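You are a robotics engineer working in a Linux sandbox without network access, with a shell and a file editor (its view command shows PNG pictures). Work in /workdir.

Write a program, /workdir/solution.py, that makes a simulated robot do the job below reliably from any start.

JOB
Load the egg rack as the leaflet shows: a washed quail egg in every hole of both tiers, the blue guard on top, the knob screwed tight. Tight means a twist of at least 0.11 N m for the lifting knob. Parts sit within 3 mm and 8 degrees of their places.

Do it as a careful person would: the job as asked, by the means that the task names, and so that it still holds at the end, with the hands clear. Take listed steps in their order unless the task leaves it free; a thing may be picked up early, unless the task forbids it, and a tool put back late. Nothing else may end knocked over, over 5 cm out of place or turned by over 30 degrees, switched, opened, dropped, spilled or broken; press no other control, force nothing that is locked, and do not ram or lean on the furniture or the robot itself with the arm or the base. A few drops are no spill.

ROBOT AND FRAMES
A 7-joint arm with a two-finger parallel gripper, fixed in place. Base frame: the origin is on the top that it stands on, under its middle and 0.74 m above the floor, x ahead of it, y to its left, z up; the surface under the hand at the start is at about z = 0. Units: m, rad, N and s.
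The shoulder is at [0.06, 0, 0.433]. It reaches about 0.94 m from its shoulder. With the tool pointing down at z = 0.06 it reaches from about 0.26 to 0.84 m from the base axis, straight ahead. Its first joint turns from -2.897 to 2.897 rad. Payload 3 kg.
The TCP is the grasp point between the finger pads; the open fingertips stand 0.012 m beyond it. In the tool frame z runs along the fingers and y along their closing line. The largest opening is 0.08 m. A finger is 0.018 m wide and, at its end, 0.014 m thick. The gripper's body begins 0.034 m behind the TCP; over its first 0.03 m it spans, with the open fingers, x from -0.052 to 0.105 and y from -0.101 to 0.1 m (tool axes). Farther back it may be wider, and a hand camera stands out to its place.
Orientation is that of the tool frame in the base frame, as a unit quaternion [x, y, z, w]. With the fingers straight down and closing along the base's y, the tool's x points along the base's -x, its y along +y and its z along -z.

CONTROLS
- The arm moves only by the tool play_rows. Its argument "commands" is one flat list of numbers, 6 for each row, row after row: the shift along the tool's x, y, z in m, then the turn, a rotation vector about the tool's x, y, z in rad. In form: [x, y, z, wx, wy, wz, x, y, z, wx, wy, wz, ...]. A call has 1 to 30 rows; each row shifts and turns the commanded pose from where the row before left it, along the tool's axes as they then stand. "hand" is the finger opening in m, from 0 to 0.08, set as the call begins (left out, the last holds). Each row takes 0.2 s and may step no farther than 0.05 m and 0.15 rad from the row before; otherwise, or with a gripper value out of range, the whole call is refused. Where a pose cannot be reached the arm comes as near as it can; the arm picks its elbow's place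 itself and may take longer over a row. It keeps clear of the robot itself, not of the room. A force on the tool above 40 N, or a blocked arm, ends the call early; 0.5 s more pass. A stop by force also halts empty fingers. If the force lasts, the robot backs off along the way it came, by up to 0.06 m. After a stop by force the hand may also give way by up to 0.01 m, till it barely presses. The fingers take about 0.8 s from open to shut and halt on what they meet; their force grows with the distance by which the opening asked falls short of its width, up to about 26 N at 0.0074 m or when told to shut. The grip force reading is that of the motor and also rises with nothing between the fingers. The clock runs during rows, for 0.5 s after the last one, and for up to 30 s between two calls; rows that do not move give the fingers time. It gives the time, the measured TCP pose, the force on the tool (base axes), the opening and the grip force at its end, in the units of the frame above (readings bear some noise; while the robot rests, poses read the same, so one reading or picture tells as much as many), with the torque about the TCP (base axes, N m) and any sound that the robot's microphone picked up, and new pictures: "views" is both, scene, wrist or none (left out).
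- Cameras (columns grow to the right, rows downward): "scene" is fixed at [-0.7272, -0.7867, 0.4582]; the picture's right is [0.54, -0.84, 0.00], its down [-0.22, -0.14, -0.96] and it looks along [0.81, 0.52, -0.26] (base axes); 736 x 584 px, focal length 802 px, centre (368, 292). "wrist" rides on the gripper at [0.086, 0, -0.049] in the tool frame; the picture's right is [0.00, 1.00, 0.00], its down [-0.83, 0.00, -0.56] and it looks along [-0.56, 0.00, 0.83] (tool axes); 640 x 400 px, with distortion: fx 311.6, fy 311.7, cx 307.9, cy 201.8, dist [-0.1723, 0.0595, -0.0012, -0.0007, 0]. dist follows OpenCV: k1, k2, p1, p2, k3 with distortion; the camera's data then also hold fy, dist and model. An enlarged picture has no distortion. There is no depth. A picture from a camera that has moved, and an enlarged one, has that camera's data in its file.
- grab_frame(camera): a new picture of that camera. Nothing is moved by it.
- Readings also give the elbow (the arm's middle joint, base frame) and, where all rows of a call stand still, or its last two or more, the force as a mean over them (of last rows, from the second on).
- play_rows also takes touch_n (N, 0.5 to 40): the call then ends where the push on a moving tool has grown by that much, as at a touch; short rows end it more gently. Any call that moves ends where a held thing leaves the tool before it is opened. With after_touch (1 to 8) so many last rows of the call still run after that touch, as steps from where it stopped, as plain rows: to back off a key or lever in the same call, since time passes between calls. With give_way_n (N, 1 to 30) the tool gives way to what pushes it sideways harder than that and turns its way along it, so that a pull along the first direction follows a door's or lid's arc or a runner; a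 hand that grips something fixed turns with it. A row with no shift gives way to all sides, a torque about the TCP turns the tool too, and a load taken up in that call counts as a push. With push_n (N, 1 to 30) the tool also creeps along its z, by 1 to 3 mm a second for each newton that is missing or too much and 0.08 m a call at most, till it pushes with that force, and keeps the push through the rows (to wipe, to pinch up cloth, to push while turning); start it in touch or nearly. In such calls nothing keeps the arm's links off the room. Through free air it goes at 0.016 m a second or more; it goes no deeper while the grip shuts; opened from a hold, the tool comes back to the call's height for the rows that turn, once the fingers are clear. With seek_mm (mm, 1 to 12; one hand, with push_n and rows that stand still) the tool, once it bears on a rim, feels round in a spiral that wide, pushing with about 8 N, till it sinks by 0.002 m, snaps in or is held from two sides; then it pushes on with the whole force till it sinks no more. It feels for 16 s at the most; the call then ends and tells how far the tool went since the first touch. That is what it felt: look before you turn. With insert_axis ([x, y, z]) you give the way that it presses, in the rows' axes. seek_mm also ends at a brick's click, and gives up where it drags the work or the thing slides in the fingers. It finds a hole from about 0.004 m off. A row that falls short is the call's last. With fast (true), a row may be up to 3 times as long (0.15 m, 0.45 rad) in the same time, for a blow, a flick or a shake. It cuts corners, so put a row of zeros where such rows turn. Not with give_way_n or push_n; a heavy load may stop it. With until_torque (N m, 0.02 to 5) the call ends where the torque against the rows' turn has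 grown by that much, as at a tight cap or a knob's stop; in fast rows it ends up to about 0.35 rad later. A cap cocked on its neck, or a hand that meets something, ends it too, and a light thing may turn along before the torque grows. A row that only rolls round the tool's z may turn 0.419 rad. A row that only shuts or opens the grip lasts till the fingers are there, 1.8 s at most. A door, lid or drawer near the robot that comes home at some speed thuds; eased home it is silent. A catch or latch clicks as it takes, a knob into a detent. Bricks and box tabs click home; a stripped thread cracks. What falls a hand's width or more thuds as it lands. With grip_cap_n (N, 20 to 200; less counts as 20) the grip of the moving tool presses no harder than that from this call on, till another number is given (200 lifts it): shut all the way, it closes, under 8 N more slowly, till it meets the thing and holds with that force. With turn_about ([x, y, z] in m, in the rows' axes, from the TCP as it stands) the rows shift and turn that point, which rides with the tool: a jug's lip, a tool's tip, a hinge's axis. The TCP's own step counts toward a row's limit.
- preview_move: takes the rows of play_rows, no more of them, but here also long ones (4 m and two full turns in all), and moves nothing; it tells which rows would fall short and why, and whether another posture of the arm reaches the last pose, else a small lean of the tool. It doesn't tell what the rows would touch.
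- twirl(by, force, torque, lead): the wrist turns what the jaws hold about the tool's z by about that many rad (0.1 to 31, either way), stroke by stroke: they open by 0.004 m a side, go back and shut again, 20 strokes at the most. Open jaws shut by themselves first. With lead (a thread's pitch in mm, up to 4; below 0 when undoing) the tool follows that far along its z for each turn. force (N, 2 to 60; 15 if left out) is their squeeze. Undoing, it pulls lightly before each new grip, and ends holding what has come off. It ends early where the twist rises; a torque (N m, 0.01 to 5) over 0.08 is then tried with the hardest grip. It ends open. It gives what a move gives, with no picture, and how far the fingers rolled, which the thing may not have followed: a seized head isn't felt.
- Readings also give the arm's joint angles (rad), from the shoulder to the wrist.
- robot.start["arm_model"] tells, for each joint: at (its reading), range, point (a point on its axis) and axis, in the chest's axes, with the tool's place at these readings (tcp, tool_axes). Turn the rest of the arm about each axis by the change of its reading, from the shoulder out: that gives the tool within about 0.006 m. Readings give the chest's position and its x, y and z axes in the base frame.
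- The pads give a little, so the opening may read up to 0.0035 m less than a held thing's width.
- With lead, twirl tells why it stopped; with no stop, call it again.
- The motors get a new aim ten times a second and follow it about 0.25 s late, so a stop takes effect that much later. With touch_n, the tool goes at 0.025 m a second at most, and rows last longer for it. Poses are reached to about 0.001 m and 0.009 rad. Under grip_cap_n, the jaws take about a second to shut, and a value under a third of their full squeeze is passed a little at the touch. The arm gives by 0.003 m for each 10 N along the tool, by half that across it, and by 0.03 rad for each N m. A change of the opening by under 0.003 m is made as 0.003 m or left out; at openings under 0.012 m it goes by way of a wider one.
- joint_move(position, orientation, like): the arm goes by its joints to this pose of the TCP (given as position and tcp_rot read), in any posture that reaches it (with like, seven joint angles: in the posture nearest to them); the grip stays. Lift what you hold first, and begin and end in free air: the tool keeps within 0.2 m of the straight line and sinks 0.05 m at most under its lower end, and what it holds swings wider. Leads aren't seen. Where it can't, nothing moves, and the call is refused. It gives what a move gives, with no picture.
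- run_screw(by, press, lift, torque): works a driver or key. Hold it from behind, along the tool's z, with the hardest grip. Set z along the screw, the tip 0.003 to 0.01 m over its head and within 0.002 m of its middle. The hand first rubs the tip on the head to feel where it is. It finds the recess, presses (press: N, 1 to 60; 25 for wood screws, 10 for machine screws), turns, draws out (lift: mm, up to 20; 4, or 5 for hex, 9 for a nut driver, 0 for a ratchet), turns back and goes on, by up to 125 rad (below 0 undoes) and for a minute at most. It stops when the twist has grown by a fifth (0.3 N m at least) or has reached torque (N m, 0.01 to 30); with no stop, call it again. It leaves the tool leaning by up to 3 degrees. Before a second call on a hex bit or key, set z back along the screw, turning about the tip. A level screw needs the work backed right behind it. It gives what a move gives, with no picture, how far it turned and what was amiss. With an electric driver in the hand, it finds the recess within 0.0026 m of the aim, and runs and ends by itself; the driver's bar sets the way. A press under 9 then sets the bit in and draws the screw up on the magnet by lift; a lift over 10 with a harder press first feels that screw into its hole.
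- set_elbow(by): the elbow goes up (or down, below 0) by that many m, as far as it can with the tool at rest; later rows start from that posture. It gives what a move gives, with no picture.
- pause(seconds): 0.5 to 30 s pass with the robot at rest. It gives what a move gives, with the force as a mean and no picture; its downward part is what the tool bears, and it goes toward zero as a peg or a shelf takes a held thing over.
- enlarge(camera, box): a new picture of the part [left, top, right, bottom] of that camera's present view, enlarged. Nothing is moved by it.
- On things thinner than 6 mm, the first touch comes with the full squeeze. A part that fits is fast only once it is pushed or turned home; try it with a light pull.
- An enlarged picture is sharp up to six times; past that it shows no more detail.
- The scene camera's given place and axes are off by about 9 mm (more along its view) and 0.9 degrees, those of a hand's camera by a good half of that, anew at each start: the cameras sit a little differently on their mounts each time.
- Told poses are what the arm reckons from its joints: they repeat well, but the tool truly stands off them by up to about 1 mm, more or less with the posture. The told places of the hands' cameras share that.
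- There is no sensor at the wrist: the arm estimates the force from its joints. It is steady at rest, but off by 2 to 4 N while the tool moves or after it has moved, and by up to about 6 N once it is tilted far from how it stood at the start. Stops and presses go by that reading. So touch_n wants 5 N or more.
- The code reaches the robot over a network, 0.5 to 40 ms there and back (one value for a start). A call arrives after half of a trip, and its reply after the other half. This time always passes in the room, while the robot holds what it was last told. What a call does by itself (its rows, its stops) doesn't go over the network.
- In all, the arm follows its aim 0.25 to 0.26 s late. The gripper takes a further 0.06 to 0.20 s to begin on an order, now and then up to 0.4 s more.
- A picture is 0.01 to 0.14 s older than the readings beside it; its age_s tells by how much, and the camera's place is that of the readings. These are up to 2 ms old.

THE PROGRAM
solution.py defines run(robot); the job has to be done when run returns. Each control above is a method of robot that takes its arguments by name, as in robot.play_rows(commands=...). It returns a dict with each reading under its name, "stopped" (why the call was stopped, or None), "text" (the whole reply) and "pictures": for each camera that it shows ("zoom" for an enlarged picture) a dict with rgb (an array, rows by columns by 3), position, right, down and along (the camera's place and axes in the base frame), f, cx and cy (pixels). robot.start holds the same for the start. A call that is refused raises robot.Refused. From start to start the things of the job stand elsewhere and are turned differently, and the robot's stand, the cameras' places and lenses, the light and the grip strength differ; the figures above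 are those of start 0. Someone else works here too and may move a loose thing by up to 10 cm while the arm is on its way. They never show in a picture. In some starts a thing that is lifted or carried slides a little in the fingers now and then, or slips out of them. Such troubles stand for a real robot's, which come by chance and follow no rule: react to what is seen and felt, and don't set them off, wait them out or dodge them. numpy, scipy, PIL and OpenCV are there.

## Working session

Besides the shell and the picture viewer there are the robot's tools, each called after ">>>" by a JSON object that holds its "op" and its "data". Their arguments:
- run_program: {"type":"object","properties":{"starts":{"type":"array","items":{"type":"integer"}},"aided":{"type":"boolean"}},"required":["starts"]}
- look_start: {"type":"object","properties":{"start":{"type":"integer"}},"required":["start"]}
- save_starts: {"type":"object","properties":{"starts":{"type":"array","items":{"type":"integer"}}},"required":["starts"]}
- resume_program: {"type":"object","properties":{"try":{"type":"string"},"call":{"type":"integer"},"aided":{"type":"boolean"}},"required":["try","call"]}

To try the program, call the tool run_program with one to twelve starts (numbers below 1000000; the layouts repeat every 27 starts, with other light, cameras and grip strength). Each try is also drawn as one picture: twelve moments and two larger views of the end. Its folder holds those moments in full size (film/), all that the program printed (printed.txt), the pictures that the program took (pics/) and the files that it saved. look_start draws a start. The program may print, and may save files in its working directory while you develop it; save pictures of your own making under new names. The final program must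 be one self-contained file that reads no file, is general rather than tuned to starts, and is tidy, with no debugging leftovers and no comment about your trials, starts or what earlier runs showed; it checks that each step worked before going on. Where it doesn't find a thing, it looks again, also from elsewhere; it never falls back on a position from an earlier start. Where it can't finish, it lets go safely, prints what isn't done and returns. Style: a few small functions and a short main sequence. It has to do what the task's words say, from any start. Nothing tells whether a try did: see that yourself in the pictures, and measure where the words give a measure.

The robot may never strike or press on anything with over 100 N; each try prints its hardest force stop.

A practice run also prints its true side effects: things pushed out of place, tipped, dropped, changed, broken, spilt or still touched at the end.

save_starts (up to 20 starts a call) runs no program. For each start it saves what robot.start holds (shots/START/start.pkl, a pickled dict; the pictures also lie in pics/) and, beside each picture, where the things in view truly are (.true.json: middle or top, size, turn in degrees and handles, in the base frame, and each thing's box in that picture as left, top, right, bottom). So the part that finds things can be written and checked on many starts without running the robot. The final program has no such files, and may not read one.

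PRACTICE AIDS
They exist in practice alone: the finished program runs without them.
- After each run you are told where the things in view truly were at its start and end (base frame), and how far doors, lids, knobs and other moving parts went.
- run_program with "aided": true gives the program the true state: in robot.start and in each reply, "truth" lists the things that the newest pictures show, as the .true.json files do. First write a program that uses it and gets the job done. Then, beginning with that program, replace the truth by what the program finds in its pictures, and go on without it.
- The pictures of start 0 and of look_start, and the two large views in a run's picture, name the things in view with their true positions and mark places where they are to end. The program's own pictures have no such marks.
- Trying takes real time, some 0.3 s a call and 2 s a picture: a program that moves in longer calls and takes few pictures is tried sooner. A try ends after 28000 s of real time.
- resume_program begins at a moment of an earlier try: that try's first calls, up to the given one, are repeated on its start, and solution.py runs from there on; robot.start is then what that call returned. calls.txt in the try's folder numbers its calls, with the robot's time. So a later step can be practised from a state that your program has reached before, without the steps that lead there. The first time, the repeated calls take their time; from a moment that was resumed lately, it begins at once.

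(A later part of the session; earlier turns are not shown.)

```bash
cd /workdir && cat src/b_shapes.py src/c_vision.py
```

```text
# ---------------------------------------------------------------- the things
# An outline is an array of short strokes, (n, 2, 3), as seen from the point `eye`.

DISCS = {"tier": (0.066, 0.0105), "guard": (0.058, 0.006)}      # radius of the disc and of its holes
HOLE_CIRCLE, DISC_TOP = 0.046, 0.003
HEX_CORNER, HEX_TOP, TAPER_TOP, STUD_RADIUS, STUD_TOP = 0.0058, 0.113, 0.119, 0.0029, 0.134
EGG_RADII, EGG_TAPER = np.array([0.0132, 0.0132, 0.0164]), 0.14        # it stands on its pointed end
EGG_MIDDLE = 0.017 * UP
TRAY_SIZE, BOARD_SIZE = np.array([(0.282, 0.308), (0.179, 0.220)])
TRAY_TOP, BOARD_TOP, EGG_ON_BOARD = 0.010, 0.022, 0.013
EGG_IN_TIER = -0.0050                   # an egg's lower end, from its tier's underside
LOWER_SEAT, SPACER_SEAT, UPPER_SEAT, GUARD_SEAT, KNOB_SEAT = 0.024, 0.057, 0.073, 0.106, 0.122


def line(a, b, count=8):
    along = (np.arange(count)[:, None] + [0.5, 0.51]) / count
    return a + along[..., None] * np.subtract(b, a)


def polygon(corners, count=8):
    return np.vstack([line(a, b, count) for a, b in zip(corners, np.roll(corners, -1, 0))])


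def circle(radius, z, count, eye=None, side=0, middle=(0, 0, 0)):
    """A level circle; side 1 keeps the half nearest to the eye, -1 the farther half."""
    ring = polar(radius, np.linspace(0, 2 * np.pi, count, False)[:, None] + [0, 0.01], z)
    if eye is not None:
        ring = ring[side * np.sum(ring[:, 0, :2] * (eye - middle - ring[:, 0])[:, :2], 1) >= 0]
    return ring + middle


def flanks(radius, low, high, eye):
    """The two sides of an upright cylinder, where the eye is far enough off its axis."""
    off = radius / np.hypot(*eye[:2])
    if off > 0.4:
        return np.zeros((0, 2, 3))
    angles = np.arctan2(eye[1], eye[0]) + np.arccos(off) * np.array([-1, 1])
    return np.vstack([line(polar(radius, a, low), polar(radius, a, high), 10) for a in angles])


def disc_outline(name, height):
    radius, hole = DISCS[name]

    def outline(eye):
        corners = np.arange(6) * SIXTH
        return np.vstack([circle(radius, DISC_TOP, 96, eye, -1), polygon(polar(0.0061, corners, height), 4)]
                         + [circle(hole, DISC_TOP, 24, eye, 1, m) for m in polar(HOLE_CIRCLE, corners)])
    return outline


def lathed(rings):
    """Points on the rings (radius, z) of a turned part."""
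    radii, heights = np.transpose(rings)[..., None]
    return polar(radii, YAWS, heights).reshape(-1, 3)


def silhouette(pieces, eye):
    """The outline of a part that is made of convex pieces, each given by points on it."""
    across = np.linalg.svd(eye[None])[2][1:]

    def flat(points):
        return ((points - eye) @ across.T / ((eye - points) @ eye)[:, None]).astype(np.float32)

    hulls = [piece[cv2.convexHull(flat(piece), returnPoints=False).ravel()] for piece in pieces]
    strokes = []
    for hull in hulls:
        loop = np.vstack([hull, hull[:1]])
        run = np.r_[0, np.cumsum(np.linalg.norm(np.diff(flat(loop), axis=0), axis=1))]
        marks = (np.arange(56)[:, None] + [0, 0.1]) * run[-1] / 56
        ends = np.stack([np.interp(marks, run, values) for values in loop.T], -1)
        others = [flat(other) for other in hulls if other is not hull]
        strokes.append(ends[[all(cv2.pointPolygonTest(other, point, False) < 0 for other in others)
                             for point in flat(ends[:, 0]).tolist()]])
    return np.vstack(strokes)


SPACER_PIECES = [lathed([(0.011, 0), (0.0115, 0.0005), (0.0115, 0.0155), (0.011, 0.016)])]
KNOB_PIECES = [lathed([(0.0103, 0), (0.011, 0.0007), (0.011, 0.015)]),
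               lathed([(0.014, 0.014), (0.017, 0.017), (0.017, 0.027), (0.014, 0.030)])]


def turned_outline(pieces, radius, z):
    """A silhouette, and the near half of a circle on the part's top where the eye sees that."""
    return lambda eye: np.vstack([silhouette(pieces, eye), circle(radius, z, 24 * int(eye[2] > z + 0.02), eye, 1)])


def on_shell(directions):
    """The points of an egg's shell that go with these points of a unit ball, from the egg's middle."""
    return directions * EGG_RADII * (1 + EGG_TAPER * directions[..., 2:] * [1, 1, 0])


def egg_outline(eye):
    ray = (eye - EGG_MIDDLE) / EGG_RADII
    distance = np.linalg.norm(ray)
    across = np.linalg.svd(ray[None])[2][1:]
    return on_shell(circle(np.sqrt(1 - distance ** -2), 0, 64)[..., :2] @ across + ray / distance ** 2) + EGG_MIDDLE


def post_outline(eye, low):
    """The stud, and the hexagonal post down to the height `low`."""
    strokes = [circle(0.002, STUD_TOP, 12), flanks(STUD_RADIUS, 0.123, 0.132, eye)]
    for corner in np.arange(6) * SIXTH if low < HEX_TOP else ():
        facing = polar(1, corner + SIXTH * np.array([-0.5, 0.5])) @ eye > HEX_CORNER
        shoulder = polar(HEX_CORNER, corner, HEX_TOP)
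        if facing.any():
            strokes += [line(polar(HEX_CORNER, corner, low), shoulder, 12),
                        line(shoulder, polar(STUD_RADIUS, corner, TAPER_TOP), 4)]
        if facing[1]:
            strokes.append(line(shoulder, polar(HEX_CORNER, corner + SIXTH, HEX_TOP), 5))
    return np.vstack(strokes)


def rack_shape(parts):
    """The rack with these parts on it, whose poses are given in its own frame."""
    discs = [part for part in parts if part.shape in (TIER, GUARD)]
    level = discs[-1].pose[2, 3] + DISC_TOP if discs else 0.0
    eggs = [part.pose for part in parts if part.shape is EGG and part.pose[2, 3] > level - 0.013]
    bare = max([0.05] + [part.pose[2, 3] + part.shape.height + 0.002 for part in parts if part.shape is not EGG])

    def outline(eye):
        if discs:
            radius, hole = DISCS[discs[-1].shape.name]
            strokes = [circle(radius, level, 96, eye, -1)]
            strokes += [circle(hole, level, 24, eye, 1, m) for m in polar(HOLE_CIRCLE, np.arange(6) * SIXTH)
                        if eye is not None and not any(np.linalg.norm(egg[:2, 3] - m[:2]) < 0.01 for egg in eggs)]
        else:
            strokes = [circle(0.0695, 0.011, 72, eye, -1), circle(0.0118, 0.0235, 16, eye, -1)]
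        if eye is not None:
            strokes += [apply(egg, egg_outline(apply(inv(egg), eye))[::3]) for egg in eggs]
            strokes += [post_outline(eye, bare)] if bare < STUD_TOP else []
        return np.vstack(strokes)

    bulk = [column(0.0075, 0.02, 0.112), column(0.005, 0.117, 0.132)] + [part.bulk() for part in parts]
    return Shape("rack", outline, np.vstack(bulk), rest=0.0, period=SIXTH, width=0.011, tips=0.042)


def tray_shape(name, size, top, rim):
    """A flat tray or board with a rim along its +x side."""
    x, y = size / 2
    strokes = np.vstack([line((-x, side, top), (x - 0.008, side, top), 30) for side in (-y, y)]
                        + [line((edge, -y, z), (edge, y, z), 30) for edge, z in ((-x, top), (x, rim))])
    bulk = balls(line((x - 0.003, -y, rim - 0.004), (x - 0.003, y, rim - 0.004), 60)[:, 0], 0.0045)
    return Shape(name, lambda eye: strokes, bulk, rest=0.0, period=2 * np.pi)


def on_leaflet(across, up):
    """A point of the leaflet, which leans back along +x."""
    return np.stack(np.broadcast_arrays(up * 0.5, across, up * 0.866), -1)


def leaflet_outline(eye):
    strokes = [line(on_leaflet(-0.21, s), on_leaflet(0.21, s), 40) for s in (0.001, 0.091, 0.297)]
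    if eye is not None:
        strokes += [line(on_leaflet(y, 0), on_leaflet(y, 0.297), 20) for y in (-0.21, 0.21)]
    return np.vstack(strokes)


def pads_outline(eye):
    """The tip, the outer side and the back of each dark pad of the wide open hand, in the tool frame."""
    pad = np.vstack([line((0.0091, 0.041, 0.0096), (0.0091, 0.048, 0.0096), 8),
                     line((0.0091, 0.0492, -0.0045), (0.0091, 0.0492, 0.0085), 12),
                     line((0.0071, 0.048, -0.0056), (-0.0069, 0.048, -0.0056), 10)])
    return np.vstack([pad, pad * [1, -1, 1]])


def column(radius, low, high, xy=(0, 0)):
    """Balls (x, y, z, radius) that fill an upright cylinder."""
    heights = np.linspace(low, high, int((high - low) / radius) + 2)
    return np.array([(*xy, z, radius) for z in heights])


def balls(points, radius):
    points = np.reshape(points, (-1, 3))
    return np.c_[points, np.full(len(points), radius)]


def disc_bulk(radius, height):
    return np.vstack([column(0.011, 0.008, height - 0.008),
                      balls(polar(radius - 0.002, np.arange(24) * 15 * DEG, 0.0015), 0.002),
                      balls(polar(radius * np.array([[0.4], [0.7]]), np.arange(12) * 30 * DEG, -0.001), 0.0)])


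@dataclass(eq=False)
class Shape:
    name: str
    outline: Callable
    bulk: np.ndarray            # balls that the hand has to keep clear of
    rest: float = TRAY_TOP      # the height of its underside where it is kept
    period: float = 0.0         # it looks the same after this turn; 0 if it is round
    height: float = 0.0
    width: float = 0.022        # where it is gripped
    tips: float = 0.0           # how far above its underside the fingertips end
    blot: tuple = ()            # if found by colour: weights of log R, G, B; radius; height
    least: float = 0.15         # the score at which a search has found it
    pieces: tuple = ()          # if it may topple: its convex pieces,
    tilts: tuple = ()           # and the tilts (degrees) in which it comes to rest

    @property
    def opening(self):
        return self.width + (0.006 if self is EGG else 0.012)

    @property
    def radius(self):
        return np.max(np.linalg.norm(self.bulk[:, :2], axis=1) + self.bulk[:, 3])

    def underside(self, pose):
        return min((apply(pose, piece)[:, 2].min() for piece in self.pieces), default=pose[2, 3])

    def resting(self, spot, turn):
        """Its pose when it is turned like this and rests with its middle over the spot."""
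        pose = shifted(turn, -apply(turn, self.height / 2 * UP))
        return shifted(pose, spot - self.underside(pose) * UP)


TIER = Shape("tier", disc_outline("tier", 0.033), disc_bulk(0.066, 0.033),
             period=SIXTH, height=0.033, tips=0.018, least=0.25)
GUARD = Shape("guard", disc_outline("guard", 0.016), disc_bulk(0.058, 0.016),
              period=SIXTH, height=0.016, tips=0.005, least=0.25)
SPACER = Shape("spacer", turned_outline(SPACER_PIECES, 0.0062, 0.0147), column(0.012, 0.007, 0.009),
               height=0.016, width=0.023, tips=0.003, blot=((1, -1, 0), 0.011, 0.010), least=0.25,
               pieces=SPACER_PIECES, tilts=(0, 90))
KNOB = Shape("knob", turned_outline(KNOB_PIECES, 0.014, 0.030), column(0.018, 0.015, 0.018),
             height=0.030, width=0.034, tips=0.014, blot=((-0.5, -0.5, 0), 0.017, 0.021), least=0.48,
             pieces=KNOB_PIECES, tilts=(0, 70.5, 90, 180))
EGG = Shape("egg", egg_outline, np.array([(0, 0, 0.0195, 0.0137), (0, 0, 0.011, 0.011)]), rest=EGG_ON_BOARD,
            height=0.034, width=0.027, tips=0.0108, blot=((1, -1, 0), 0.0135, 0.019), least=0.1)
TRAY = tray_shape("tray", TRAY_SIZE, TRAY_TOP, 0.030)
BOARD = tray_shape("egg board", BOARD_SIZE, BOARD_TOP, 0.032)
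LEAFLET = Shape("leaflet", leaflet_outline,
                balls(on_leaflet(*np.meshgrid(np.linspace(-0.21, 0.21, 15), np.linspace(0, 0.3, 11))), 0.025),
                rest=0.0, period=2 * np.pi)
PADS = Shape("pads", pads_outline, None, period=np.pi)
WALL = Shape("wall", None, balls((20.15, 0, 0.3), 20.0))        # behind the leaflet, as one huge ball


@dataclass(eq=False)
class Thing:
    shape: Shape
    pose: np.ndarray
    skin: tuple = ()            # an egg's speckles

    def middle(self):
        return apply(self.pose, self.shape.height / 2 * UP)

    def bulk(self):
        return np.c_[apply(self.pose, self.shape.bulk[:, :3]), self.shape.bulk[:, 3]]


def finger_boxes(opening):
    """Boxes (lower corner, upper corner) round the two fingers, in the tool frame."""
    near = opening / 2
    boxes = [((-0.009, near, -0.009), (0.009, near + 0.014, 0.012)),
             ((-0.010, near + 0.006, -0.016), (0.010, near + 0.020, -0.009)),
             ((-0.011, near + 0.010, -0.036), (0.011, near + 0.027, -0.016))]
    return np.sort([np.multiply(box, (1, side, 1)) for box in boxes for side in (1, -1)], axis=1)


# ---------------------------------------------------------------- seeing

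class View:
    """A picture of the hand's camera, with the fingers masked out."""

    def __init__(self, picture, arm, mount):
        self.rgb = picture["rgb"].astype(np.float32)
        self.focal = np.array([picture["f"], picture.get("fy", picture["f"])])
        self.centre = np.array([picture["cx"], picture["cy"]]) - 0.5
        self.lens = picture.get("dist", np.zeros(5))
        self.joints, self.tool, self.camera = arm.joints, arm.pose, arm.pose @ mount
        self.free = np.zeros(self.rgb.shape[:2], np.uint8)
        self.free[3:-3, 3:-3] = 1
        for low, high in finger_boxes(arm.opening) + [[-0.001], [0.001]]:
            self.hide(apply(self.tool, np.stack(np.meshgrid(*zip(low, high)), -1).reshape(-1, 3)))

    def pixels(self, points, camera=None):
        local = apply(inv(self.camera if camera is None else camera), points)
        x, y = np.moveaxis(np.clip(local[..., :2] / np.maximum(local[..., 2:], 1e-3), -3, 3), -1, 0)
        k1, k2, p1, p2, k3 = self.lens
        r = x * x + y * y
        gain = 1 + r * (k1 + r * (k2 + r * k3))
        return self.centre + self.focal * np.stack([x * gain + 2 * p1 * x * y + p2 * (r + 2 * x * x),
                                                    y * gain + p1 * (r + 2 * y * y) + 2 * p2 * x * y], -1)

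    def scale(self, point):
        """Pixels for each metre at this point."""
        return self.focal[0] / np.linalg.norm(point - self.camera[:3, 3])

    def hide(self, points):
        cv2.fillConvexPoly(self.free, cv2.convexHull(np.clip(self.pixels(points), -9e3, 9e3).astype(np.int32)), 0)

    def sample(self, image, pixels):
        return cv2.remap(image, pixels.astype(np.float32), None, cv2.INTER_LINEAR)

    def smoothed(self, sigma):
        return cv2.GaussianBlur(self.rgb, (0, 0), max(0.6, sigma))

    def from_above(self, grid, z):
        """The picture laid on a level grid of points at the height z, and where it is valid."""
        pixels = self.pixels(np.dstack([grid, np.full(grid.shape[:2], z)]))
        cell = np.linalg.norm(grid[0, 1] - grid[0, 0]) * self.scale(np.r_[grid.mean((0, 1)), z])
        valid = cv2.erode(self.sample(self.free, pixels), np.ones((5, 5)))
        return self.sample(self.smoothed(0.4 * cell), pixels), valid.astype(np.float32)

    def strokes(self, shape, pose):
        """The visible part of a shape's outline: its points, their pixels and their normals."""
        strokes = shape.outline(apply(inv(pose), self.camera[:3, 3]))
        ends = self.pixels(apply(pose, strokes))
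        along = ends[:, 1] - ends[:, 0]
        normals = along[:, ::-1] * [-1, 1] / (np.linalg.norm(along, axis=1)[:, None] + 1e-12)
        seen = self.sample(self.free, ends[:, :1])[:, 0] > 0
        return strokes[seen, 0], ends[seen, 0], normals[seen]

    def edges(self, shape, pose, window):
        """For each visible point of the outline, the clearest edge within `window` of it."""
        points, pixels, normals = self.strokes(shape, pose)
        if not len(points):
            return points, pixels, normals, np.zeros(0), 1.0
        reach = max(2.0, window * self.scale(apply(pose, points.mean(0))))
        steps = np.linspace(-reach, reach, 25)
        across = self.sample(self.smoothed(reach / 10), pixels[:, None] + normals[:, None] * steps[:, None])
        slope = np.linalg.norm(across[:, 2:] - across[:, :-2], axis=2)
        inner = slope[:, 1:-1]
        peaks = inner * (inner >= slope[:, :-2]) * (inner >= slope[:, 2:])
        best = np.argmax(peaks * np.exp(-0.7 * (steps[2:-2] / reach) ** 2), 1)
        before, peak, after = (slope[np.arange(len(best)), best + k] for k in range(3))
        offset = steps[best + 2] + np.clip((before - after) / (before - 2 * peak + after - 1e-6), -1, 1) * reach / 24
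        weight = peaks.max(1) / (peaks.max(1) + 1.5)
        return points, pixels + normals * offset[:, None], normals, weight, reach


# The ways in which a thing may differ from a guess: rows of shifts and turns.
LEVEL = np.diag([0.02, 0.02, 0, 0, 0, 0.3])[[0, 1, 5]]
ANY_WAY = np.diag([0.02, 0.02, 0.02, 0.05, 0.05, 0.3])
FINE = (0.002, 0.0015, 0.001, 0.0007, 0.0005)
FAIR_MATCH, SAME_SPECKLES = 0.45, 0.7


def matches(shape, poses, view, blur=0.0003):
    """For each pose, how well the outline runs along the edges in the view: about 0.2 by chance, 1 at best."""
    image = view.smoothed(blur * view.scale(poses[0][:3, 3]))
    slopes = cv2.Sobel(image, -1, 1, 0), cv2.Sobel(image, -1, 0, 1)
    faint = 4 * np.median(np.sum(slopes[0] ** 2 + slopes[1] ** 2, 2)) + 1e-6
    scores = np.zeros(len(poses))
    for k, pose in enumerate(poses):
        _, pixels, normals = view.strokes(shape, pose)
        if len(pixels):
            x, y = (view.sample(slope, pixels[:, None])[:, 0] for slope in slopes)
            across = np.sum((x * normals[:, :1] + y * normals[:, 1:]) ** 2, 1)
            scores[k] = np.sum(across / (np.sum(x * x + y * y, 1) + faint)) / (len(pixels) + 10)
    return scores


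def scan(shape, poses, views, blur):
    """Of the poses, the one that matches the views best."""
    return poses[np.argmax(sum(matches(shape, poses, view, blur) for view in views))]


def fit(shape, pose, views, ways=LEVEL, windows=FINE):
    """Lay the outline on the edges in the views. Gives the pose, and its match in the worst of them."""
    ways = ways * [1, 1, 1, 1, 1, shape.period > 0 or tilt_of(pose) > 1]
    guess, step = pose, np.zeros(len(ways))
    for window in windows:
        edges = [(view, *view.edges(shape, pose, window)) for view in views]

        def misses(step):
            moved = nudged(guess, step @ ways)
            return np.concatenate([np.sum((view.pixels(apply(moved, points)) - pixels) * normals, 1) * weight / reach
                                   for view, points, pixels, normals, weight, reach in edges] + [0.1 * step])

        step = least_squares(misses, step, loss="cauchy", f_scale=0.2, max_nfev=8).x
        pose = nudged(guess, step @ ways)
    return pose, min(matches(shape, [pose], view)[0] for view in views)


def best_of(fits):
    return max(fits, key=lambda result: result[1])


def speckles(view, pose, directions, turns=np.zeros((1, 3))):
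    """For each turn of an egg about its middle: how dark the points of its shell look, and how well each is seen."""
    middle, turns = apply(pose, EGG_MIDDLE), (Rotation.from_rotvec(turns).as_matrix() @ pose[:3, :3]).transpose(0, 2, 1)
    fine, coarse = (view.smoothed(blur * view.scale(middle))[..., 0] + 8 for blur in (0.0004, 0.0025))
    pixels = view.pixels(on_shell(directions) @ turns + middle)
    facing = directions @ turns @ unit(view.camera[:3, 3] - middle)
    return (np.clip(view.sample(np.log(fine / coarse), pixels), -0.4, 0.1),
            np.clip((facing - 0.6) * 4, 0, 1) * view.sample(view.free, pixels))


def skin_of(view, pose):
    """The points of an egg's shell that a view shows, with their speckles."""
    heights = np.linspace(-1, 1, 1500)
    directions = polar(np.sqrt(1 - heights ** 2), np.arange(1500) * 2.4, heights)
    (dark,), (weight,) = speckles(view, pose, directions)
    return directions[weight > 0], dark[weight > 0], weight[weight > 0]


def agreement(skin, view, pose, turns):
    """For each turn of an egg, how well its speckles agree with those seen before: 1 at best."""
    dark, weight = speckles(view, pose, skin[0], turns)
    weight = weight * skin[2] + 1e-9
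    a, b = (x - np.sum(x * weight, 1, keepdims=True) / weight.sum(1, keepdims=True) for x in (dark, skin[1]))
    scores = np.sum(a * b * weight, 1) / np.sqrt(np.sum(a * a * weight, 1) * np.sum(b * b * weight, 1) + 1e-9)
    return scores * np.minimum(1, weight.sum(1) / 100)


def rolled(pose, turn):
    middle = apply(pose, EGG_MIDDLE)
    return frame(middle, turn) @ frame(-middle) @ pose


def follow_speckles(skin, view, pose, most=28):
    """An egg's pose, turned (by about `most` degrees at most) till its speckles agree; and how well they do."""
    for step, count in ((4, most // 4), (2, 3), (1, 3), (0.5, 3), (0.5, 3)):
        turns = np.array(list(product(np.arange(-count, count + 1) * step * DEG, repeat=3)))
        scores = agreement(skin, view, pose, turns)
        pose = fit(EGG, rolled(pose, turns[scores.argmax()]), [view], windows=FINE[1 if step > 2 else 2:])[0]
    log('  speckles', scores.max(), pose) #DBG
    return pose, scores.max()


def rolled_egg(skin, views, pose):
    """The pose of an egg that may have rolled far: by its outline in the views, and finer by its speckles."""
    pose = fit(EGG, pose, views, ANY_WAY[:3])[0]
    pose, match = best_of(fit(EGG, rolled(pose, polar(tilt * DEG, yaw)), views, ANY_WAY * [1, 1, 1, 6, 6, 1])
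                          for tilt, yaw in product((15, 45, 75), YAWS[::4]))
    spins = np.arange(0, 360, 5)[:, None] * DEG * pose[:3, 2]
    pose = rolled(pose, spins[np.argmax(sum(agreement(skin, view, pose, spins) for view in views))])
    log('  far', match, len(views), pose) #DBG
    followed, score = best_of(follow_speckles(skin, view, pose, 8) for view in views)
    return None if match < 0.6 else followed if score > 0.6 else pose


def round_about(pose, span, axes=np.eye(3)[:2]):
    """The pose shifted all over a small square."""
    ticks = np.linspace(-span, span, 13)
    return [shifted(pose, a * axes[0] + b * axes[1]) for a in ticks for b in ticks]


def any_way_up(shape, spot, view):
    """Of the poses in which a part may have come to rest near a spot, the one that fits best; and its match."""
    fits = []
    for tilt in shape.tilts:
        turns = [frame(turn=yaw * UP) @ frame(turn=(0, tilt * DEG, 0)) for yaw in YAWS[::2 if tilt % 180 else 36]]
        poses = [pose for turn in turns for pose in round_about(shape.resting(spot, turn), 0.011)]
        fits.append(fit(shape, scan(shape, poses, [view], 0.0007), [view], windows=(0.003, 0.003) + FINE))
    log('  ways up', *[f[1] for f in fits]) #DBG
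    return best_of(fits)


def propped_up(shape, pose, view):
    """The pose of a disc that may lie with one side on something; and its match."""
    leans = [frame(shape.radius * tilt * UP, polar(tilt, yaw)) for yaw in YAWS[::3] for tilt in (0.07, 0.15, 0.23)]
    poses = [near for lean in leans for near in round_about(pose @ lean, 0.012)[::2]]
    return fit(shape, scan(shape, poses, [view], 0.001), [view], ANY_WAY, (0.004, 0.004, 0.003) + FINE)


def outline_scores(shape, view, grid, yaws):
    """How well the shape's level edges match the picture, for each yaw and point of the grid."""
    cell = np.linalg.norm(grid[0, 1] - grid[0, 0])
    outline = shape.outline(None)
    half = int(np.linalg.norm(outline[..., :2], axis=2).max() / cell) + 3
    levels = outline[:, 0, 2].round(4)
    scores = np.zeros((len(yaws), *grid.shape[:2]), np.float32)
    for level in np.unique(levels):
        image, valid = view.from_above(grid, shape.rest + level)
        slope = cv2.Sobel(image, -1, 1, 0) + 1j * cv2.Sobel(image, -1, 0, 1)
        field = np.sum(slope ** 2, 2) / (np.sum(abs(slope) ** 2, 2) + 1500) * valid
        field = cv2.GaussianBlur(np.dstack([field.real, field.imag]).astype(np.float32), (0, 0), 0.7)
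        field = cv2.copyMakeBorder(field, half, half, half, half, cv2.BORDER_CONSTANT)
        for score, yaw in zip(scores, yaws):
            ends = outline[levels == level, :, :2] @ [1, 1j] * np.exp(1j * yaw) / cell + half * (1 + 1j)
            normal = -np.exp(2j * np.angle(ends[:, 1] - ends[:, 0]))
            pattern = np.zeros((2 * half + 1, 2 * half + 1, 2), np.float32)
            np.add.at(pattern, (np.rint(ends[:, 0].imag).astype(int), np.rint(ends[:, 0].real).astype(int)),
                      np.c_[normal.real, normal.imag])
            score += cv2.matchTemplate(field, pattern, cv2.TM_CCORR) / len(outline)
    return scores


def blot_scores(shape, view, grid):
    """How much the colour at each point of the grid stands out from that on nearly all sides of it."""
    weights, radius, height = shape.blot
    radius /= np.linalg.norm(grid[0, 1] - grid[0, 0])
    image, valid = view.from_above(grid, shape.rest + height)
    tint = (np.log(image + 12) @ weights).astype(np.float32)
    middle = cv2.GaussianBlur(tint, (0, 0), 0.45 * radius)
    around = np.where(valid, cv2.GaussianBlur(tint, (0, 0), 0.2 * radius), 9)
    sides = [np.roll(around, np.rint(shift[:2]).astype(int), (0, 1))
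             for shift in polar(1.75 * radius, np.arange(12) * 30 * DEG)]
    return ((middle - np.sort(sides, 0)[-2]) * valid)[None]


def search(shape, views, middle, span, cell, count=1, yaws=None, taken=()):
    """The best places for a shape within `span` of `middle`, apart from the discs (xy, radius) taken."""
    size = 2.2 * shape.blot[1] if shape.blot else np.linalg.norm(shape.outline(None)[..., :2], axis=2).max()
    ticks = np.arange(-span - size, span + size, cell)
    grid = np.dstack(np.meshgrid(ticks, ticks)) + middle[:2]
    if yaws is None:
        yaws = np.arange(0, shape.period or 1e-6, 5 * DEG)
    scores = np.max([blot_scores(shape, view, grid) if shape.blot else outline_scores(shape, view, grid, yaws)
                     for view in views], 0)
    best, found = scores.max(0) * (abs(grid - middle[:2]).max(2) <= span), []
    for _ in range(count):
        for xy, radius in taken:
            best[np.linalg.norm(grid - xy, axis=2) < radius] = 0
        at = np.unravel_index(best.argmax(), best.shape)
        if best[at] < shape.least:
            break
        found.append(upright(grid[at], shape.rest, yaws[scores[(slice(None), *at)].argmax()]))
        log('  search', shape.name, float(best[at]), found[-1]) #DBG
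        taken = [(grid[at], 0.025 if shape.blot else 0.1)]
    return found


def sight_pads(view, error):
    """The points of the pads' outline and their pixels, in a view whose camera is off by about this error."""
    view = copy(view)
    view.free, view.camera = np.ones_like(view.free), view.camera @ error
    guess = scan(PADS, round_about(view.tool, 0.003, view.camera[:3, :2].T), [view], 0.0005)
    pose, match = fit(PADS, guess, [view], ANY_WAY * [1, 1, 1, 0.1, 0.1, 0.03], FINE[1:])
    points = view.strokes(PADS, pose)[0][:None if match > 0.7 else 0]
    return apply(view.tool, points), view.pixels(apply(pose, points))


def sight_disc(disc, views):
    """For each view that shows the disc clearly: the view, points of the disc's outline, and their pixels."""
    for view in views:
        for pose in search(disc.shape, [view], disc.pose[:3, 3], 0.03, 0.001):
            pose, match = fit(disc.shape, pose, [view], ANY_WAY, (0.004, 0.004, 0.003) + FINE)
            points = view.strokes(disc.shape, pose)[0]
            log('  calib view', match) #DBG
            if match > 0.75:
                turn = wrapped(yaw_of(disc.pose) - yaw_of(pose), SIXTH) + yaw_of(pose) - yaw_of(disc.pose)
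                yield view, apply(frame(turn=-turn * UP), points), view.pixels(apply(pose, points))


def calibrate(arm, disc, views, wide_views):
    """The offsets of the camera's mount and of the joints that make a disc's views agree and show the pads aright."""
    sightings, pads = list(sight_disc(disc, views)), []
    if len(sightings) < 4:
        raise Trouble("too few good views to check the camera by")
    joints = np.array([view.joints for view, _, _ in sightings])

    def misses(x):
        """x holds the mount's shift and turn, the joints' offsets, and the disc's shift and turn."""
        pose, error = nudged(disc.pose, np.r_[x[13:15], 0, 0, 0, x[15]]), frame(x[:3], x[3:6])
        seen = [(view, apply(inv(stray) @ pose, points), pixels, 1)
                for (view, points, pixels), stray in zip(sightings, arm.strays(joints, x[6:13]))] + pads
        gaps = [(view.pixels(points, view.camera @ error) - pixels).ravel() * weight / view.scale(points[0])
                for view, points, pixels, weight in seen]
        return np.concatenate([*gaps, 1.7 * x[6:13]]) * 1000

    first = least_squares(misses, np.zeros(16), x_scale=0.001)
    log('calib first', np.sqrt(np.mean(first.fun ** 2)), np.sqrt(np.mean(first.fun[:-7] ** 2))) #DBG
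    if np.sqrt(np.mean(first.fun[:-7] ** 2)) > 0.6:
        raise Trouble("the views of the " + disc.shape.name + " do not agree")
    for view in wide_views:
        points, pixels = sight_pads(view, frame(first.x[:3], first.x[3:6]))
        pads += [(view, points, pixels, 4)] if len(points) else []
    x = least_squares(misses, first.x, x_scale=0.001).x
    log('calib rms', np.sqrt(np.mean(first.fun[:-7] ** 2)), len(sightings), len(pads), np.sqrt(np.mean(misses(x)[:-7] ** 2)), x[:3] * 1000, x[3:6] / DEG, x[6:13] / DEG) #DBG
    return frame(x[:3], x[3:6]), x[6:13]
```

```bash
cd /workdir && cat src/a_head.py src/d_arm.py
```

```text
"""Load the egg rack: tier, six eggs, spacer, tier, six eggs, guard, knob.

Lengths are in m, angles in rad, poses are 4x4 matrices. A thing's frame lies in
the middle of its underside, with z up.
"""
from collections import Counter
from contextlib import suppress
from copy import copy
from dataclasses import dataclass
from itertools import chain, islice, product
from typing import Callable

import cv2
import numpy as np
from scipy.optimize import least_squares
from scipy.spatial.distance import cdist
from scipy.spatial.transform import Rotation

DEG = np.pi / 180
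SIXTH = 60 * DEG
UP = np.array([0.0, 0.0, 1.0])
YAWS = np.arange(36) * 10 * DEG
inv = np.linalg.inv


class Trouble(Exception):
    """A step did not work."""


class Lost(Trouble):
    """A part is not where it was thought to be."""


# ---------------------------------------------------------------- geometry

def frame(position=(0, 0, 0), turn=(0, 0, 0)):
    pose = np.eye(4)
    pose[:3, :3] = Rotation.from_rotvec(turn).as_matrix()
    pose[:3, 3] = position
    return pose


def upright(xy, z, yaw=0.0):
    return frame((xy[0], xy[1], z), (0, 0, yaw))


def shifted(pose, shift):
    return frame(shift) @ pose


def nudged(pose, step):
    """The pose shifted by step[:3] and turned about its origin by step[3:], in base axes."""
    return frame(pose[:3, 3] + step[:3], step[3:]) @ frame(-pose[:3, 3]) @ pose


def apply(pose, points):
    return np.asarray(points) @ pose[:3, :3].T + pose[:3, 3]


def unit(vector):
    return vector / (np.linalg.norm(vector) + 1e-12)


def yaw_of(pose):
    return np.arctan2(pose[1, 0], pose[0, 0])


def tilt_of(pose):
    return np.arccos(min(1.0, abs(pose[2, 2])))


def angle_between(a, b):
    return Rotation.from_matrix(a[:3, :3].T @ b[:3, :3]).magnitude()


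def apart(a, b):
    """The distance between two poses, as seen from above."""
    return np.linalg.norm(a[:2, 3] - b[:2, 3])


def polar(radius, angle, z=0.0):
    return np.stack(np.broadcast_arrays(radius * np.cos(angle), radius * np.sin(angle), z), -1)


def wrapped(angle, period=2 * np.pi):
    return (angle + period / 2) % period - period / 2


# ---------------------------------------------------------------- the arm

SHOULDER = np.array([0.06, 0.0])
STAND = np.array([(-0.21, -0.135), (0.147, 0.205)])          # corners of the plate that carries the arm
PAD = np.array([0.0, 0.0, 0.003])                            # the middle of the pads, in the tool frame
HAND_BOXES = np.array([((-0.021, -0.103, -0.060), (0.021, 0.103, -0.034)),      # body
                       ((-0.030, -0.103, -0.107), (0.030, 0.103, -0.060)),
                       ((-0.053, -0.018, -0.085), (-0.020, 0.018, -0.046)),     # box on its back
                       ((0.078, -0.014, -0.084), (0.113, 0.014, -0.049)),       # camera
                       ((0.020, -0.006, -0.100), (0.050, 0.006, -0.080)),       # its bracket
                       ((0.050, -0.006, -0.092), (0.080, 0.006, -0.068)),
                       ((-0.045, -0.045, -0.107), (0.045, 0.045, -0.098)),      # flange
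                       ((-0.060, -0.103, -0.150), (0.050, 0.103, -0.107)),
                       ((-0.048, -0.048, -0.260), (0.048, 0.048, -0.150))])
STAND_BULK = np.vstack([balls(polygon(np.array([(-0.2, -0.125, 0.085), (0.137, -0.125, 0.085),
                                                (0.137, 0.195, 0.085), (-0.2, 0.195, 0.085)]), 24)[:, 0], 0.02),
                        column(0.04, 0.12, 0.9, (-0.16, 0.167))])
TRUNK_BULK = np.vstack([column(0.072, 0.13, 0.3, SHOULDER), column(0.095, 0.36, 0.44, SHOULDER)])
POSTURES = [(0, 0), (1, 0), (-1, 0), (0.4, 1.9), (-0.4, -1.9)]      # first guesses for the 3rd and 5th joint
SWIVELLED = [(1.2, -1.3), (-1.2, 1.3), (1.9, 1.5), (-1.9, -1.5)]    # with the elbow far to one side
TRAVEL_HEIGHT, SAFE_HEIGHT = 0.195, 0.33
CHANCE = np.random.default_rng(0)


def attitude(yaw, lean):
    """The tool's turn. Its camera looks toward `yaw`, and the hand's top leans that way by `lean`."""
    return frame(turn=yaw * UP) @ frame(turn=(0, lean + np.pi, 0))


def told_pose(reply):
    return frame(reply["position"], Rotation.from_quat(reply["tcp_rot"]).as_rotvec())


def box_gaps(tools, boxes, bulk):
    """For each tool pose, the least gap between the hand's boxes and the balls."""
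    local = np.einsum("nbi,nij->nbj", bulk[:, :3] - tools[:, None, :3, 3], tools[:, :3, :3]).astype(np.float32)
    gaps = [np.linalg.norm(local - np.clip(local, low, high), axis=2) for low, high in boxes.astype(np.float32)]
    return np.min(np.min(gaps, 0) - bulk[:, 3], 1, initial=1.0)


def ball_gaps(centres, radii, bulk):
    """For each set of balls, (n, m, 3), the least gap to the other balls."""
    gaps = cdist(centres.reshape(-1, 3), bulk[:, :3]) - bulk[:, 3]
    return np.min(gaps.min(1, initial=1.0).reshape(len(centres), -1) - radii, 1)


def joint_rates(tools, pivots, axes):
    """How each joint shifts and turns the tool."""
    return np.dstack([np.cross(axes, tools[:, None, :3, 3] - pivots), 0.3 * axes])


class Arm:
    """The robot's moves, and the model of its joints."""

    def __init__(self, robot):
        self.robot = robot
        model, chest = robot.start["arm_model"], np.array(robot.start["chest position"])
        self.home, self.home_pose = np.array(model["at"]), told_pose(robot.start)
        self.low, self.high = np.array(model["range"]).T
        self.pivots = model["point"] + chest
        self.axes = model["axis"] / np.linalg.norm(model["axis"], axis=1)[:, None]
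        self.offsets = np.zeros(7)          # how far the joints truly stand off their readings
        self.note(robot.start)

    def note(self, reply):
        self.joints, self.opening = np.array(reply["joint angles"]), reply["grip_width"]
        self.pose = self.strays(self.joints[None], self.offsets)[0] @ told_pose(reply)
        self.force = np.array(reply["wrist_force"]) #DBG
        return reply

    def strays(self, joints, offsets):
        """For rows of joint angles: how these offsets displace the tool."""
        return self.forward(joints + offsets)[0] @ inv(self.forward(joints)[0])

    def forward(self, joints):
        """For rows of joint angles: the tool's poses, and each joint's pivot and axis."""
        links, pivots, axes = np.tile(np.eye(4), (len(joints), 1, 1)), [], []
        for angles, pivot, axis in zip((joints - self.home).T[..., None, None], self.pivots, self.axes):
            pivots.append(links[:, :3, :3] @ pivot + links[:, :3, 3])
            axes.append(links[:, :3, :3] @ axis)
            cross = np.cross(np.eye(3), axis)
            links[:, :3, :3] = links[:, :3, :3] @ (np.eye(3) + np.sin(angles) * cross
                                                   + (1 - np.cos(angles)) * (cross @ cross))
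            links[:, :3, 3] = pivots[-1] - links[:, :3, :3] @ pivot
        return links @ self.home_pose, np.stack(pivots, 1), np.stack(axes, 1)

    def inverse(self, goals, joints, rounds, ease=1.0):
        """Joint angles for the goals, from the given ones on and away from their stops; and which arrive."""
        for left in range(rounds, 0, -1):
            tools, pivots, axes = self.forward(joints)
            turn = Rotation.from_matrix(goals[:, :3, :3] @ tools[:, :3, :3].transpose(0, 2, 1))
            error = np.c_[goals[:, :3, 3] - tools[:, :3, 3], 0.3 * turn.as_rotvec()][..., None]
            rates = joint_rates(tools, pivots, axes)
            push = (0.6 * (np.exp((self.low - joints) / 0.12) - np.exp((joints - self.high) / 0.12))
                    - joints * [0, 0, 0.08, 0, 0, 0, 0])[..., None] * ease * (left > 4)
            back = rates.transpose(0, 2, 1)
            step = (push + rates @ np.linalg.solve(back @ rates + 1e-4 * np.eye(6), error - back @ push))[..., 0]
            joints = np.clip(joints + step / np.maximum(1, abs(step).max(1) / 0.4)[:, None], self.low, self.high)
        return joints, np.linalg.norm(error[..., 0], axis=1) < 0.0005

    def links(self, joints):
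        """Balls along the wrist and the forearm: their centres for each posture, and their radii."""
        _, pivots, axes = self.forward(joints)
        elbow, wrist, side = pivots[:, 3], pivots[:, 5], axes[:, 5]
        up = -axes[:, 4]
        centres = [pivots[:, 6] - 0.1 * axes[:, 6], wrist, wrist + 0.075 * side, wrist + 0.1 * up + 0.07 * side,
                   wrist + 0.2 * up + 0.03 * side, wrist + 0.32 * up, elbow]
        return np.stack(centres, 1), np.array([0.06, 0.06, 0.055, 0.045, 0.06, 0.07, 0.1])

    def shoulder_gaps(self, joints):
        """How much nearer the wrist and the hand may come to the shoulder's housing."""
        tools, pivots, axes = self.forward(joints)
        housing = pivots[:, 1, None] + axes[:, 1, None] * [[-0.065], [0], [0.065]]
        centres, radii = self.links(joints)
        wrist = np.linalg.norm(centres[:, :3, None] - housing[:, None], axis=3).min(2) - radii[:3] - 0.1
        local = np.einsum("nbi,nij->nbj", housing - tools[:, None, :3, 3], tools[:, :3, :3])[:, :, None]
        hand = np.linalg.norm(local - np.clip(local, HAND_BOXES[:, 0], HAND_BOXES[:, 1]), axis=3) - 0.075
        return np.minimum(wrist.min(1), hand.min((1, 2)))

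    def rows(self, pose, goals, step):
        rows = []
        for goal in goals:
            change = inv(pose) @ goal
            turn = Rotation.from_matrix(change[:3, :3]).as_rotvec()
            count = int(max(np.linalg.norm(change[:3, 3]) / step, np.linalg.norm(turn) / 0.12)) + 1
            rows += [np.r_[Rotation.from_rotvec(-turn * k / count).apply(change[:3, 3]), turn] / count
                     for k in range(count)]
            pose = goal
        return np.array(rows)

    def reaches(self, goals):
        commands = self.rows(self.pose, goals, 0.03)[:30].ravel().tolist()
        return "would fall short" not in self.robot.preview_move(commands=commands)["text"]

    def move(self, *goals, step=0.03, aim=None, **options):
        """Go through the goals on straight lines. Tells why the move was stopped, if it was.

        `aim` is the pose commanded last, for a tool that something has held off it.
        """
        rows = self.rows(self.pose if aim is None else aim, goals, step)
        for first in range(0, len(rows), 30):
            reply = self.note(self.robot.play_rows(commands=rows[first:first + 30].ravel().tolist(), **options))
            if reply["stopped"]:
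                return reply["stopped"]

    def grip(self, opening, **options):
        self.note(self.robot.play_rows(commands=[0.0] * 6, hand=opening, **options))

    def rest(self):
        self.note(self.robot.pause(seconds=0.5))

    def rise(self):
        return self.move(shifted(self.pose, max(0.0, SAFE_HEIGHT - self.pose[2, 3]) * UP), step=0.015)

    def swing(self, joints, halvings=3):
        """Go to a posture on a straight line of the joints. Tells why the move was stopped, if it was."""
        if abs(joints - self.joints)[:6].max() < 1.3 or not halvings:
            goal = self.forward(joints[None])[0][0]
            try:
                return self.note(self.robot.joint_move(
                    position=goal[:3, 3].tolist(), orientation=Rotation.from_matrix(goal[:3, :3]).as_quat().tolist(),
                    like=joints.tolist()))["stopped"]
            except self.robot.Refused:
                if not halvings:
                    return self.move(goal)
        return self.swing((self.joints + joints) / 2, halvings - 1) or self.swing(joints, halvings - 1)


class Planner:
    """Rates ways of the tool by how clear they keep of the things, the room and the joints' stops."""

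    def __init__(self, arm, things, opening, load, whim):
        self.arm, self.load, self.whim = arm, load, whim
        self.boxes = np.vstack([HAND_BOXES, finger_boxes(opening)])
        self.small = np.vstack([np.zeros((0, 4))] + [t.bulk() for t in things if t.shape not in (LEAFLET, WALL)])
        self.room = np.vstack([STAND_BULK] + [t.bulk() for t in things if t.shape in (LEAFLET, WALL)])

    def hand_risk(self, tools):
        """1 is a touch."""
        corners = np.vstack([np.stack(np.meshgrid(*box.T), -1).reshape(-1, 3) for box in HAND_BOXES])
        lowest = (tools[:, 2, :3] @ corners.T).min(1) + tools[:, 2, 3]
        middle = tools[:, :3, 3].mean(0)
        span = np.linalg.norm(tools[:, :3, 3] - middle, axis=1).max()
        small, room = (bulk[np.linalg.norm(bulk[:, :3] - middle, axis=1) - bulk[:, 3] < span + reach]
                       for bulk, reach in ((self.small, 0.19), (np.vstack([self.room, TRUNK_BULK]), 0.3)))
        return np.max([np.exp(-(box_gaps(tools, self.boxes, small) - 0.0005) / 0.003),
                       np.exp(-(box_gaps(tools, self.boxes, room) - 0.003) / 0.012),
                       np.exp(-(lowest - 0.018) / 0.003)], 0)

    def arm_risk(self, joints):
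        centres, radii = self.arm.links(joints)
        gaps = [ball_gaps(centres, radii, np.vstack([self.room, self.small[::3]])) - 0.005,
                ball_gaps(centres[:, :3], radii[:3], TRUNK_BULK), self.arm.shoulder_gaps(joints),
                np.min(centres[..., 2] - radii, 1) - 0.03]
        stops = np.minimum(joints - self.arm.low, self.arm.high - joints).min(1)
        return np.maximum(np.exp(-np.min(gaps, 0) / 0.015), np.exp(-(stops - 0.03) / 0.08))

    def working_risk(self, joints):
        """As arm_risk, and the arm has to be able to move the tool every way."""
        agility = np.linalg.svd(joint_rates(*self.arm.forward(joints)), compute_uv=False)[:, -1]
        return np.maximum(self.arm_risk(joints), np.exp(-(agility - 0.02) / 0.025))

    def rate(self, ways, guesses=POSTURES):
        """The cost of each way, (n, k, 4, 4), infinite if it can't be gone; and the posture to begin it in."""
        ways = np.array(ways)
        costs, postures = np.full(len(ways), np.inf), np.zeros((len(ways), 7))
        risks = self.hand_risk(ways.reshape(-1, 4, 4)).reshape(len(ways), -1).max(1)
        clear = np.repeat(np.flatnonzero(risks < 1), len(guesses))
        if not len(clear):
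            return costs, postures
        first = ways[clear, 0]
        azimuth = np.arctan2(*(first[:, :2, 3] - SHOULDER).T[::-1])
        elbow, wrist = np.resize(guesses, (len(clear), 2)).T
        roll = wrapped(azimuth - np.arctan2(-first[:, 0, 1], first[:, 1, 1]) - 0.8 * wrist + 0.8) - 0.8
        joints = np.stack(np.broadcast_arrays(azimuth - elbow, 0.4, elbow, 2.3, wrist, 0.7 - 0.3 * abs(wrist), roll), 1)
        begin, arrived = self.arm.inverse(first, np.clip(joints, self.arm.low, self.arm.high), 30)
        joints, risk = begin, self.working_risk(begin)
        for goals in ways[clear].transpose(1, 0, 2, 3)[1:]:
            joints, there = self.arm.inverse(goals, joints, 8, 0.3)
            arrived, risk = arrived & there, np.maximum(risk, self.working_risk(joints))
        total = (2 * risks[clear] + risk + 0.06 * abs(begin[:, [2, 4]]).sum(1)
                 + 0.05 * abs(begin - self.arm.joints).max(1) + self.whim * CHANCE.random(len(ways))[clear])
        for k in np.flatnonzero(arrived & (risk < 1)):
            if total[k] < costs[clear[k]]:
                costs[clear[k]], postures[clear[k]] = total[k], begin[k]
        return costs, postures

    def clear(self, first, last):
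        """Whether the risk on a straight line of the joints is small, or no more than at its start."""
        joints = np.linspace(first, last, 4 + int(abs(last - first).max() * 14))
        tools = self.arm.forward(joints)[0]
        gaps = box_gaps(tools, self.boxes, self.small)
        if self.load is not None:
            centres = np.einsum("nij,bj->nbi", tools[:, :3, :3], self.load[:, :3]) + tools[:, None, :3, 3]
            gaps = np.min([gaps, centres[..., 2].min(1) - 0.03,
                           ball_gaps(centres, self.load[:, 3], np.vstack([self.small, self.room, TRUNK_BULK]))], 0)
        risks = np.array([self.hand_risk(tools), self.arm_risk(joints), np.exp(-(gaps - 0.012) / 0.02)])
        return np.all(risks <= np.maximum(0.7, 1.05 * risks[:, :1]))

    def way_up(self, joints):
        """From this posture to the height for travel, if the way is clear."""
        tool = self.arm.forward(joints[None])[0]
        rise = TRAVEL_HEIGHT - tool[0, 2, 3]
        (above,), (arrived,) = self.arm.inverse(shifted(tool, rise * UP), joints[None], 10, 0.3)
        return [joints, above] if rise > 0.015 and arrived and self.clear(joints, above) else [joints]

    def route(self, goal):
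        """Postures that lead to the goal: ways branch out from both ends toward high postures till two meet."""
        trees = [[self.way_up(end)] for end in (self.arm.joints, goal)]
        for turn in range(400):
            way = trees[turn % 2][-1]
            if turn:
                target = self.arm.joints + CHANCE.random(7) * (goal - self.arm.joints)
                target = target * [1, 0, 0.3, 0, 1, 0, 1] + [0, 0, 0, 2.3, 0, 0.8, 0] + CHANCE.normal(0, 0.25, 7)
                way = min(trees[turn % 2], key=lambda known: np.linalg.norm(known[-1] - target))
                way = way + [way[-1] + (target - way[-1]) * CHANCE.uniform(0.15, 1)]
                if not self.clear(*way[-2:]):
                    continue
                trees[turn % 2].append(way)
            other = min(trees[1 - turn % 2], key=lambda known: np.linalg.norm(known[-1] - way[-1]))
            if all(self.clear(end, (way[-1] + other[-1]) / 2) for end in (way[-1], other[-1])):
                log('  route', turn, len(way + other)) if turn > 20 else 0 #DBG
                return (other + way[::-1] if turn % 2 else way + other[::-1])[1:]
        return []
```

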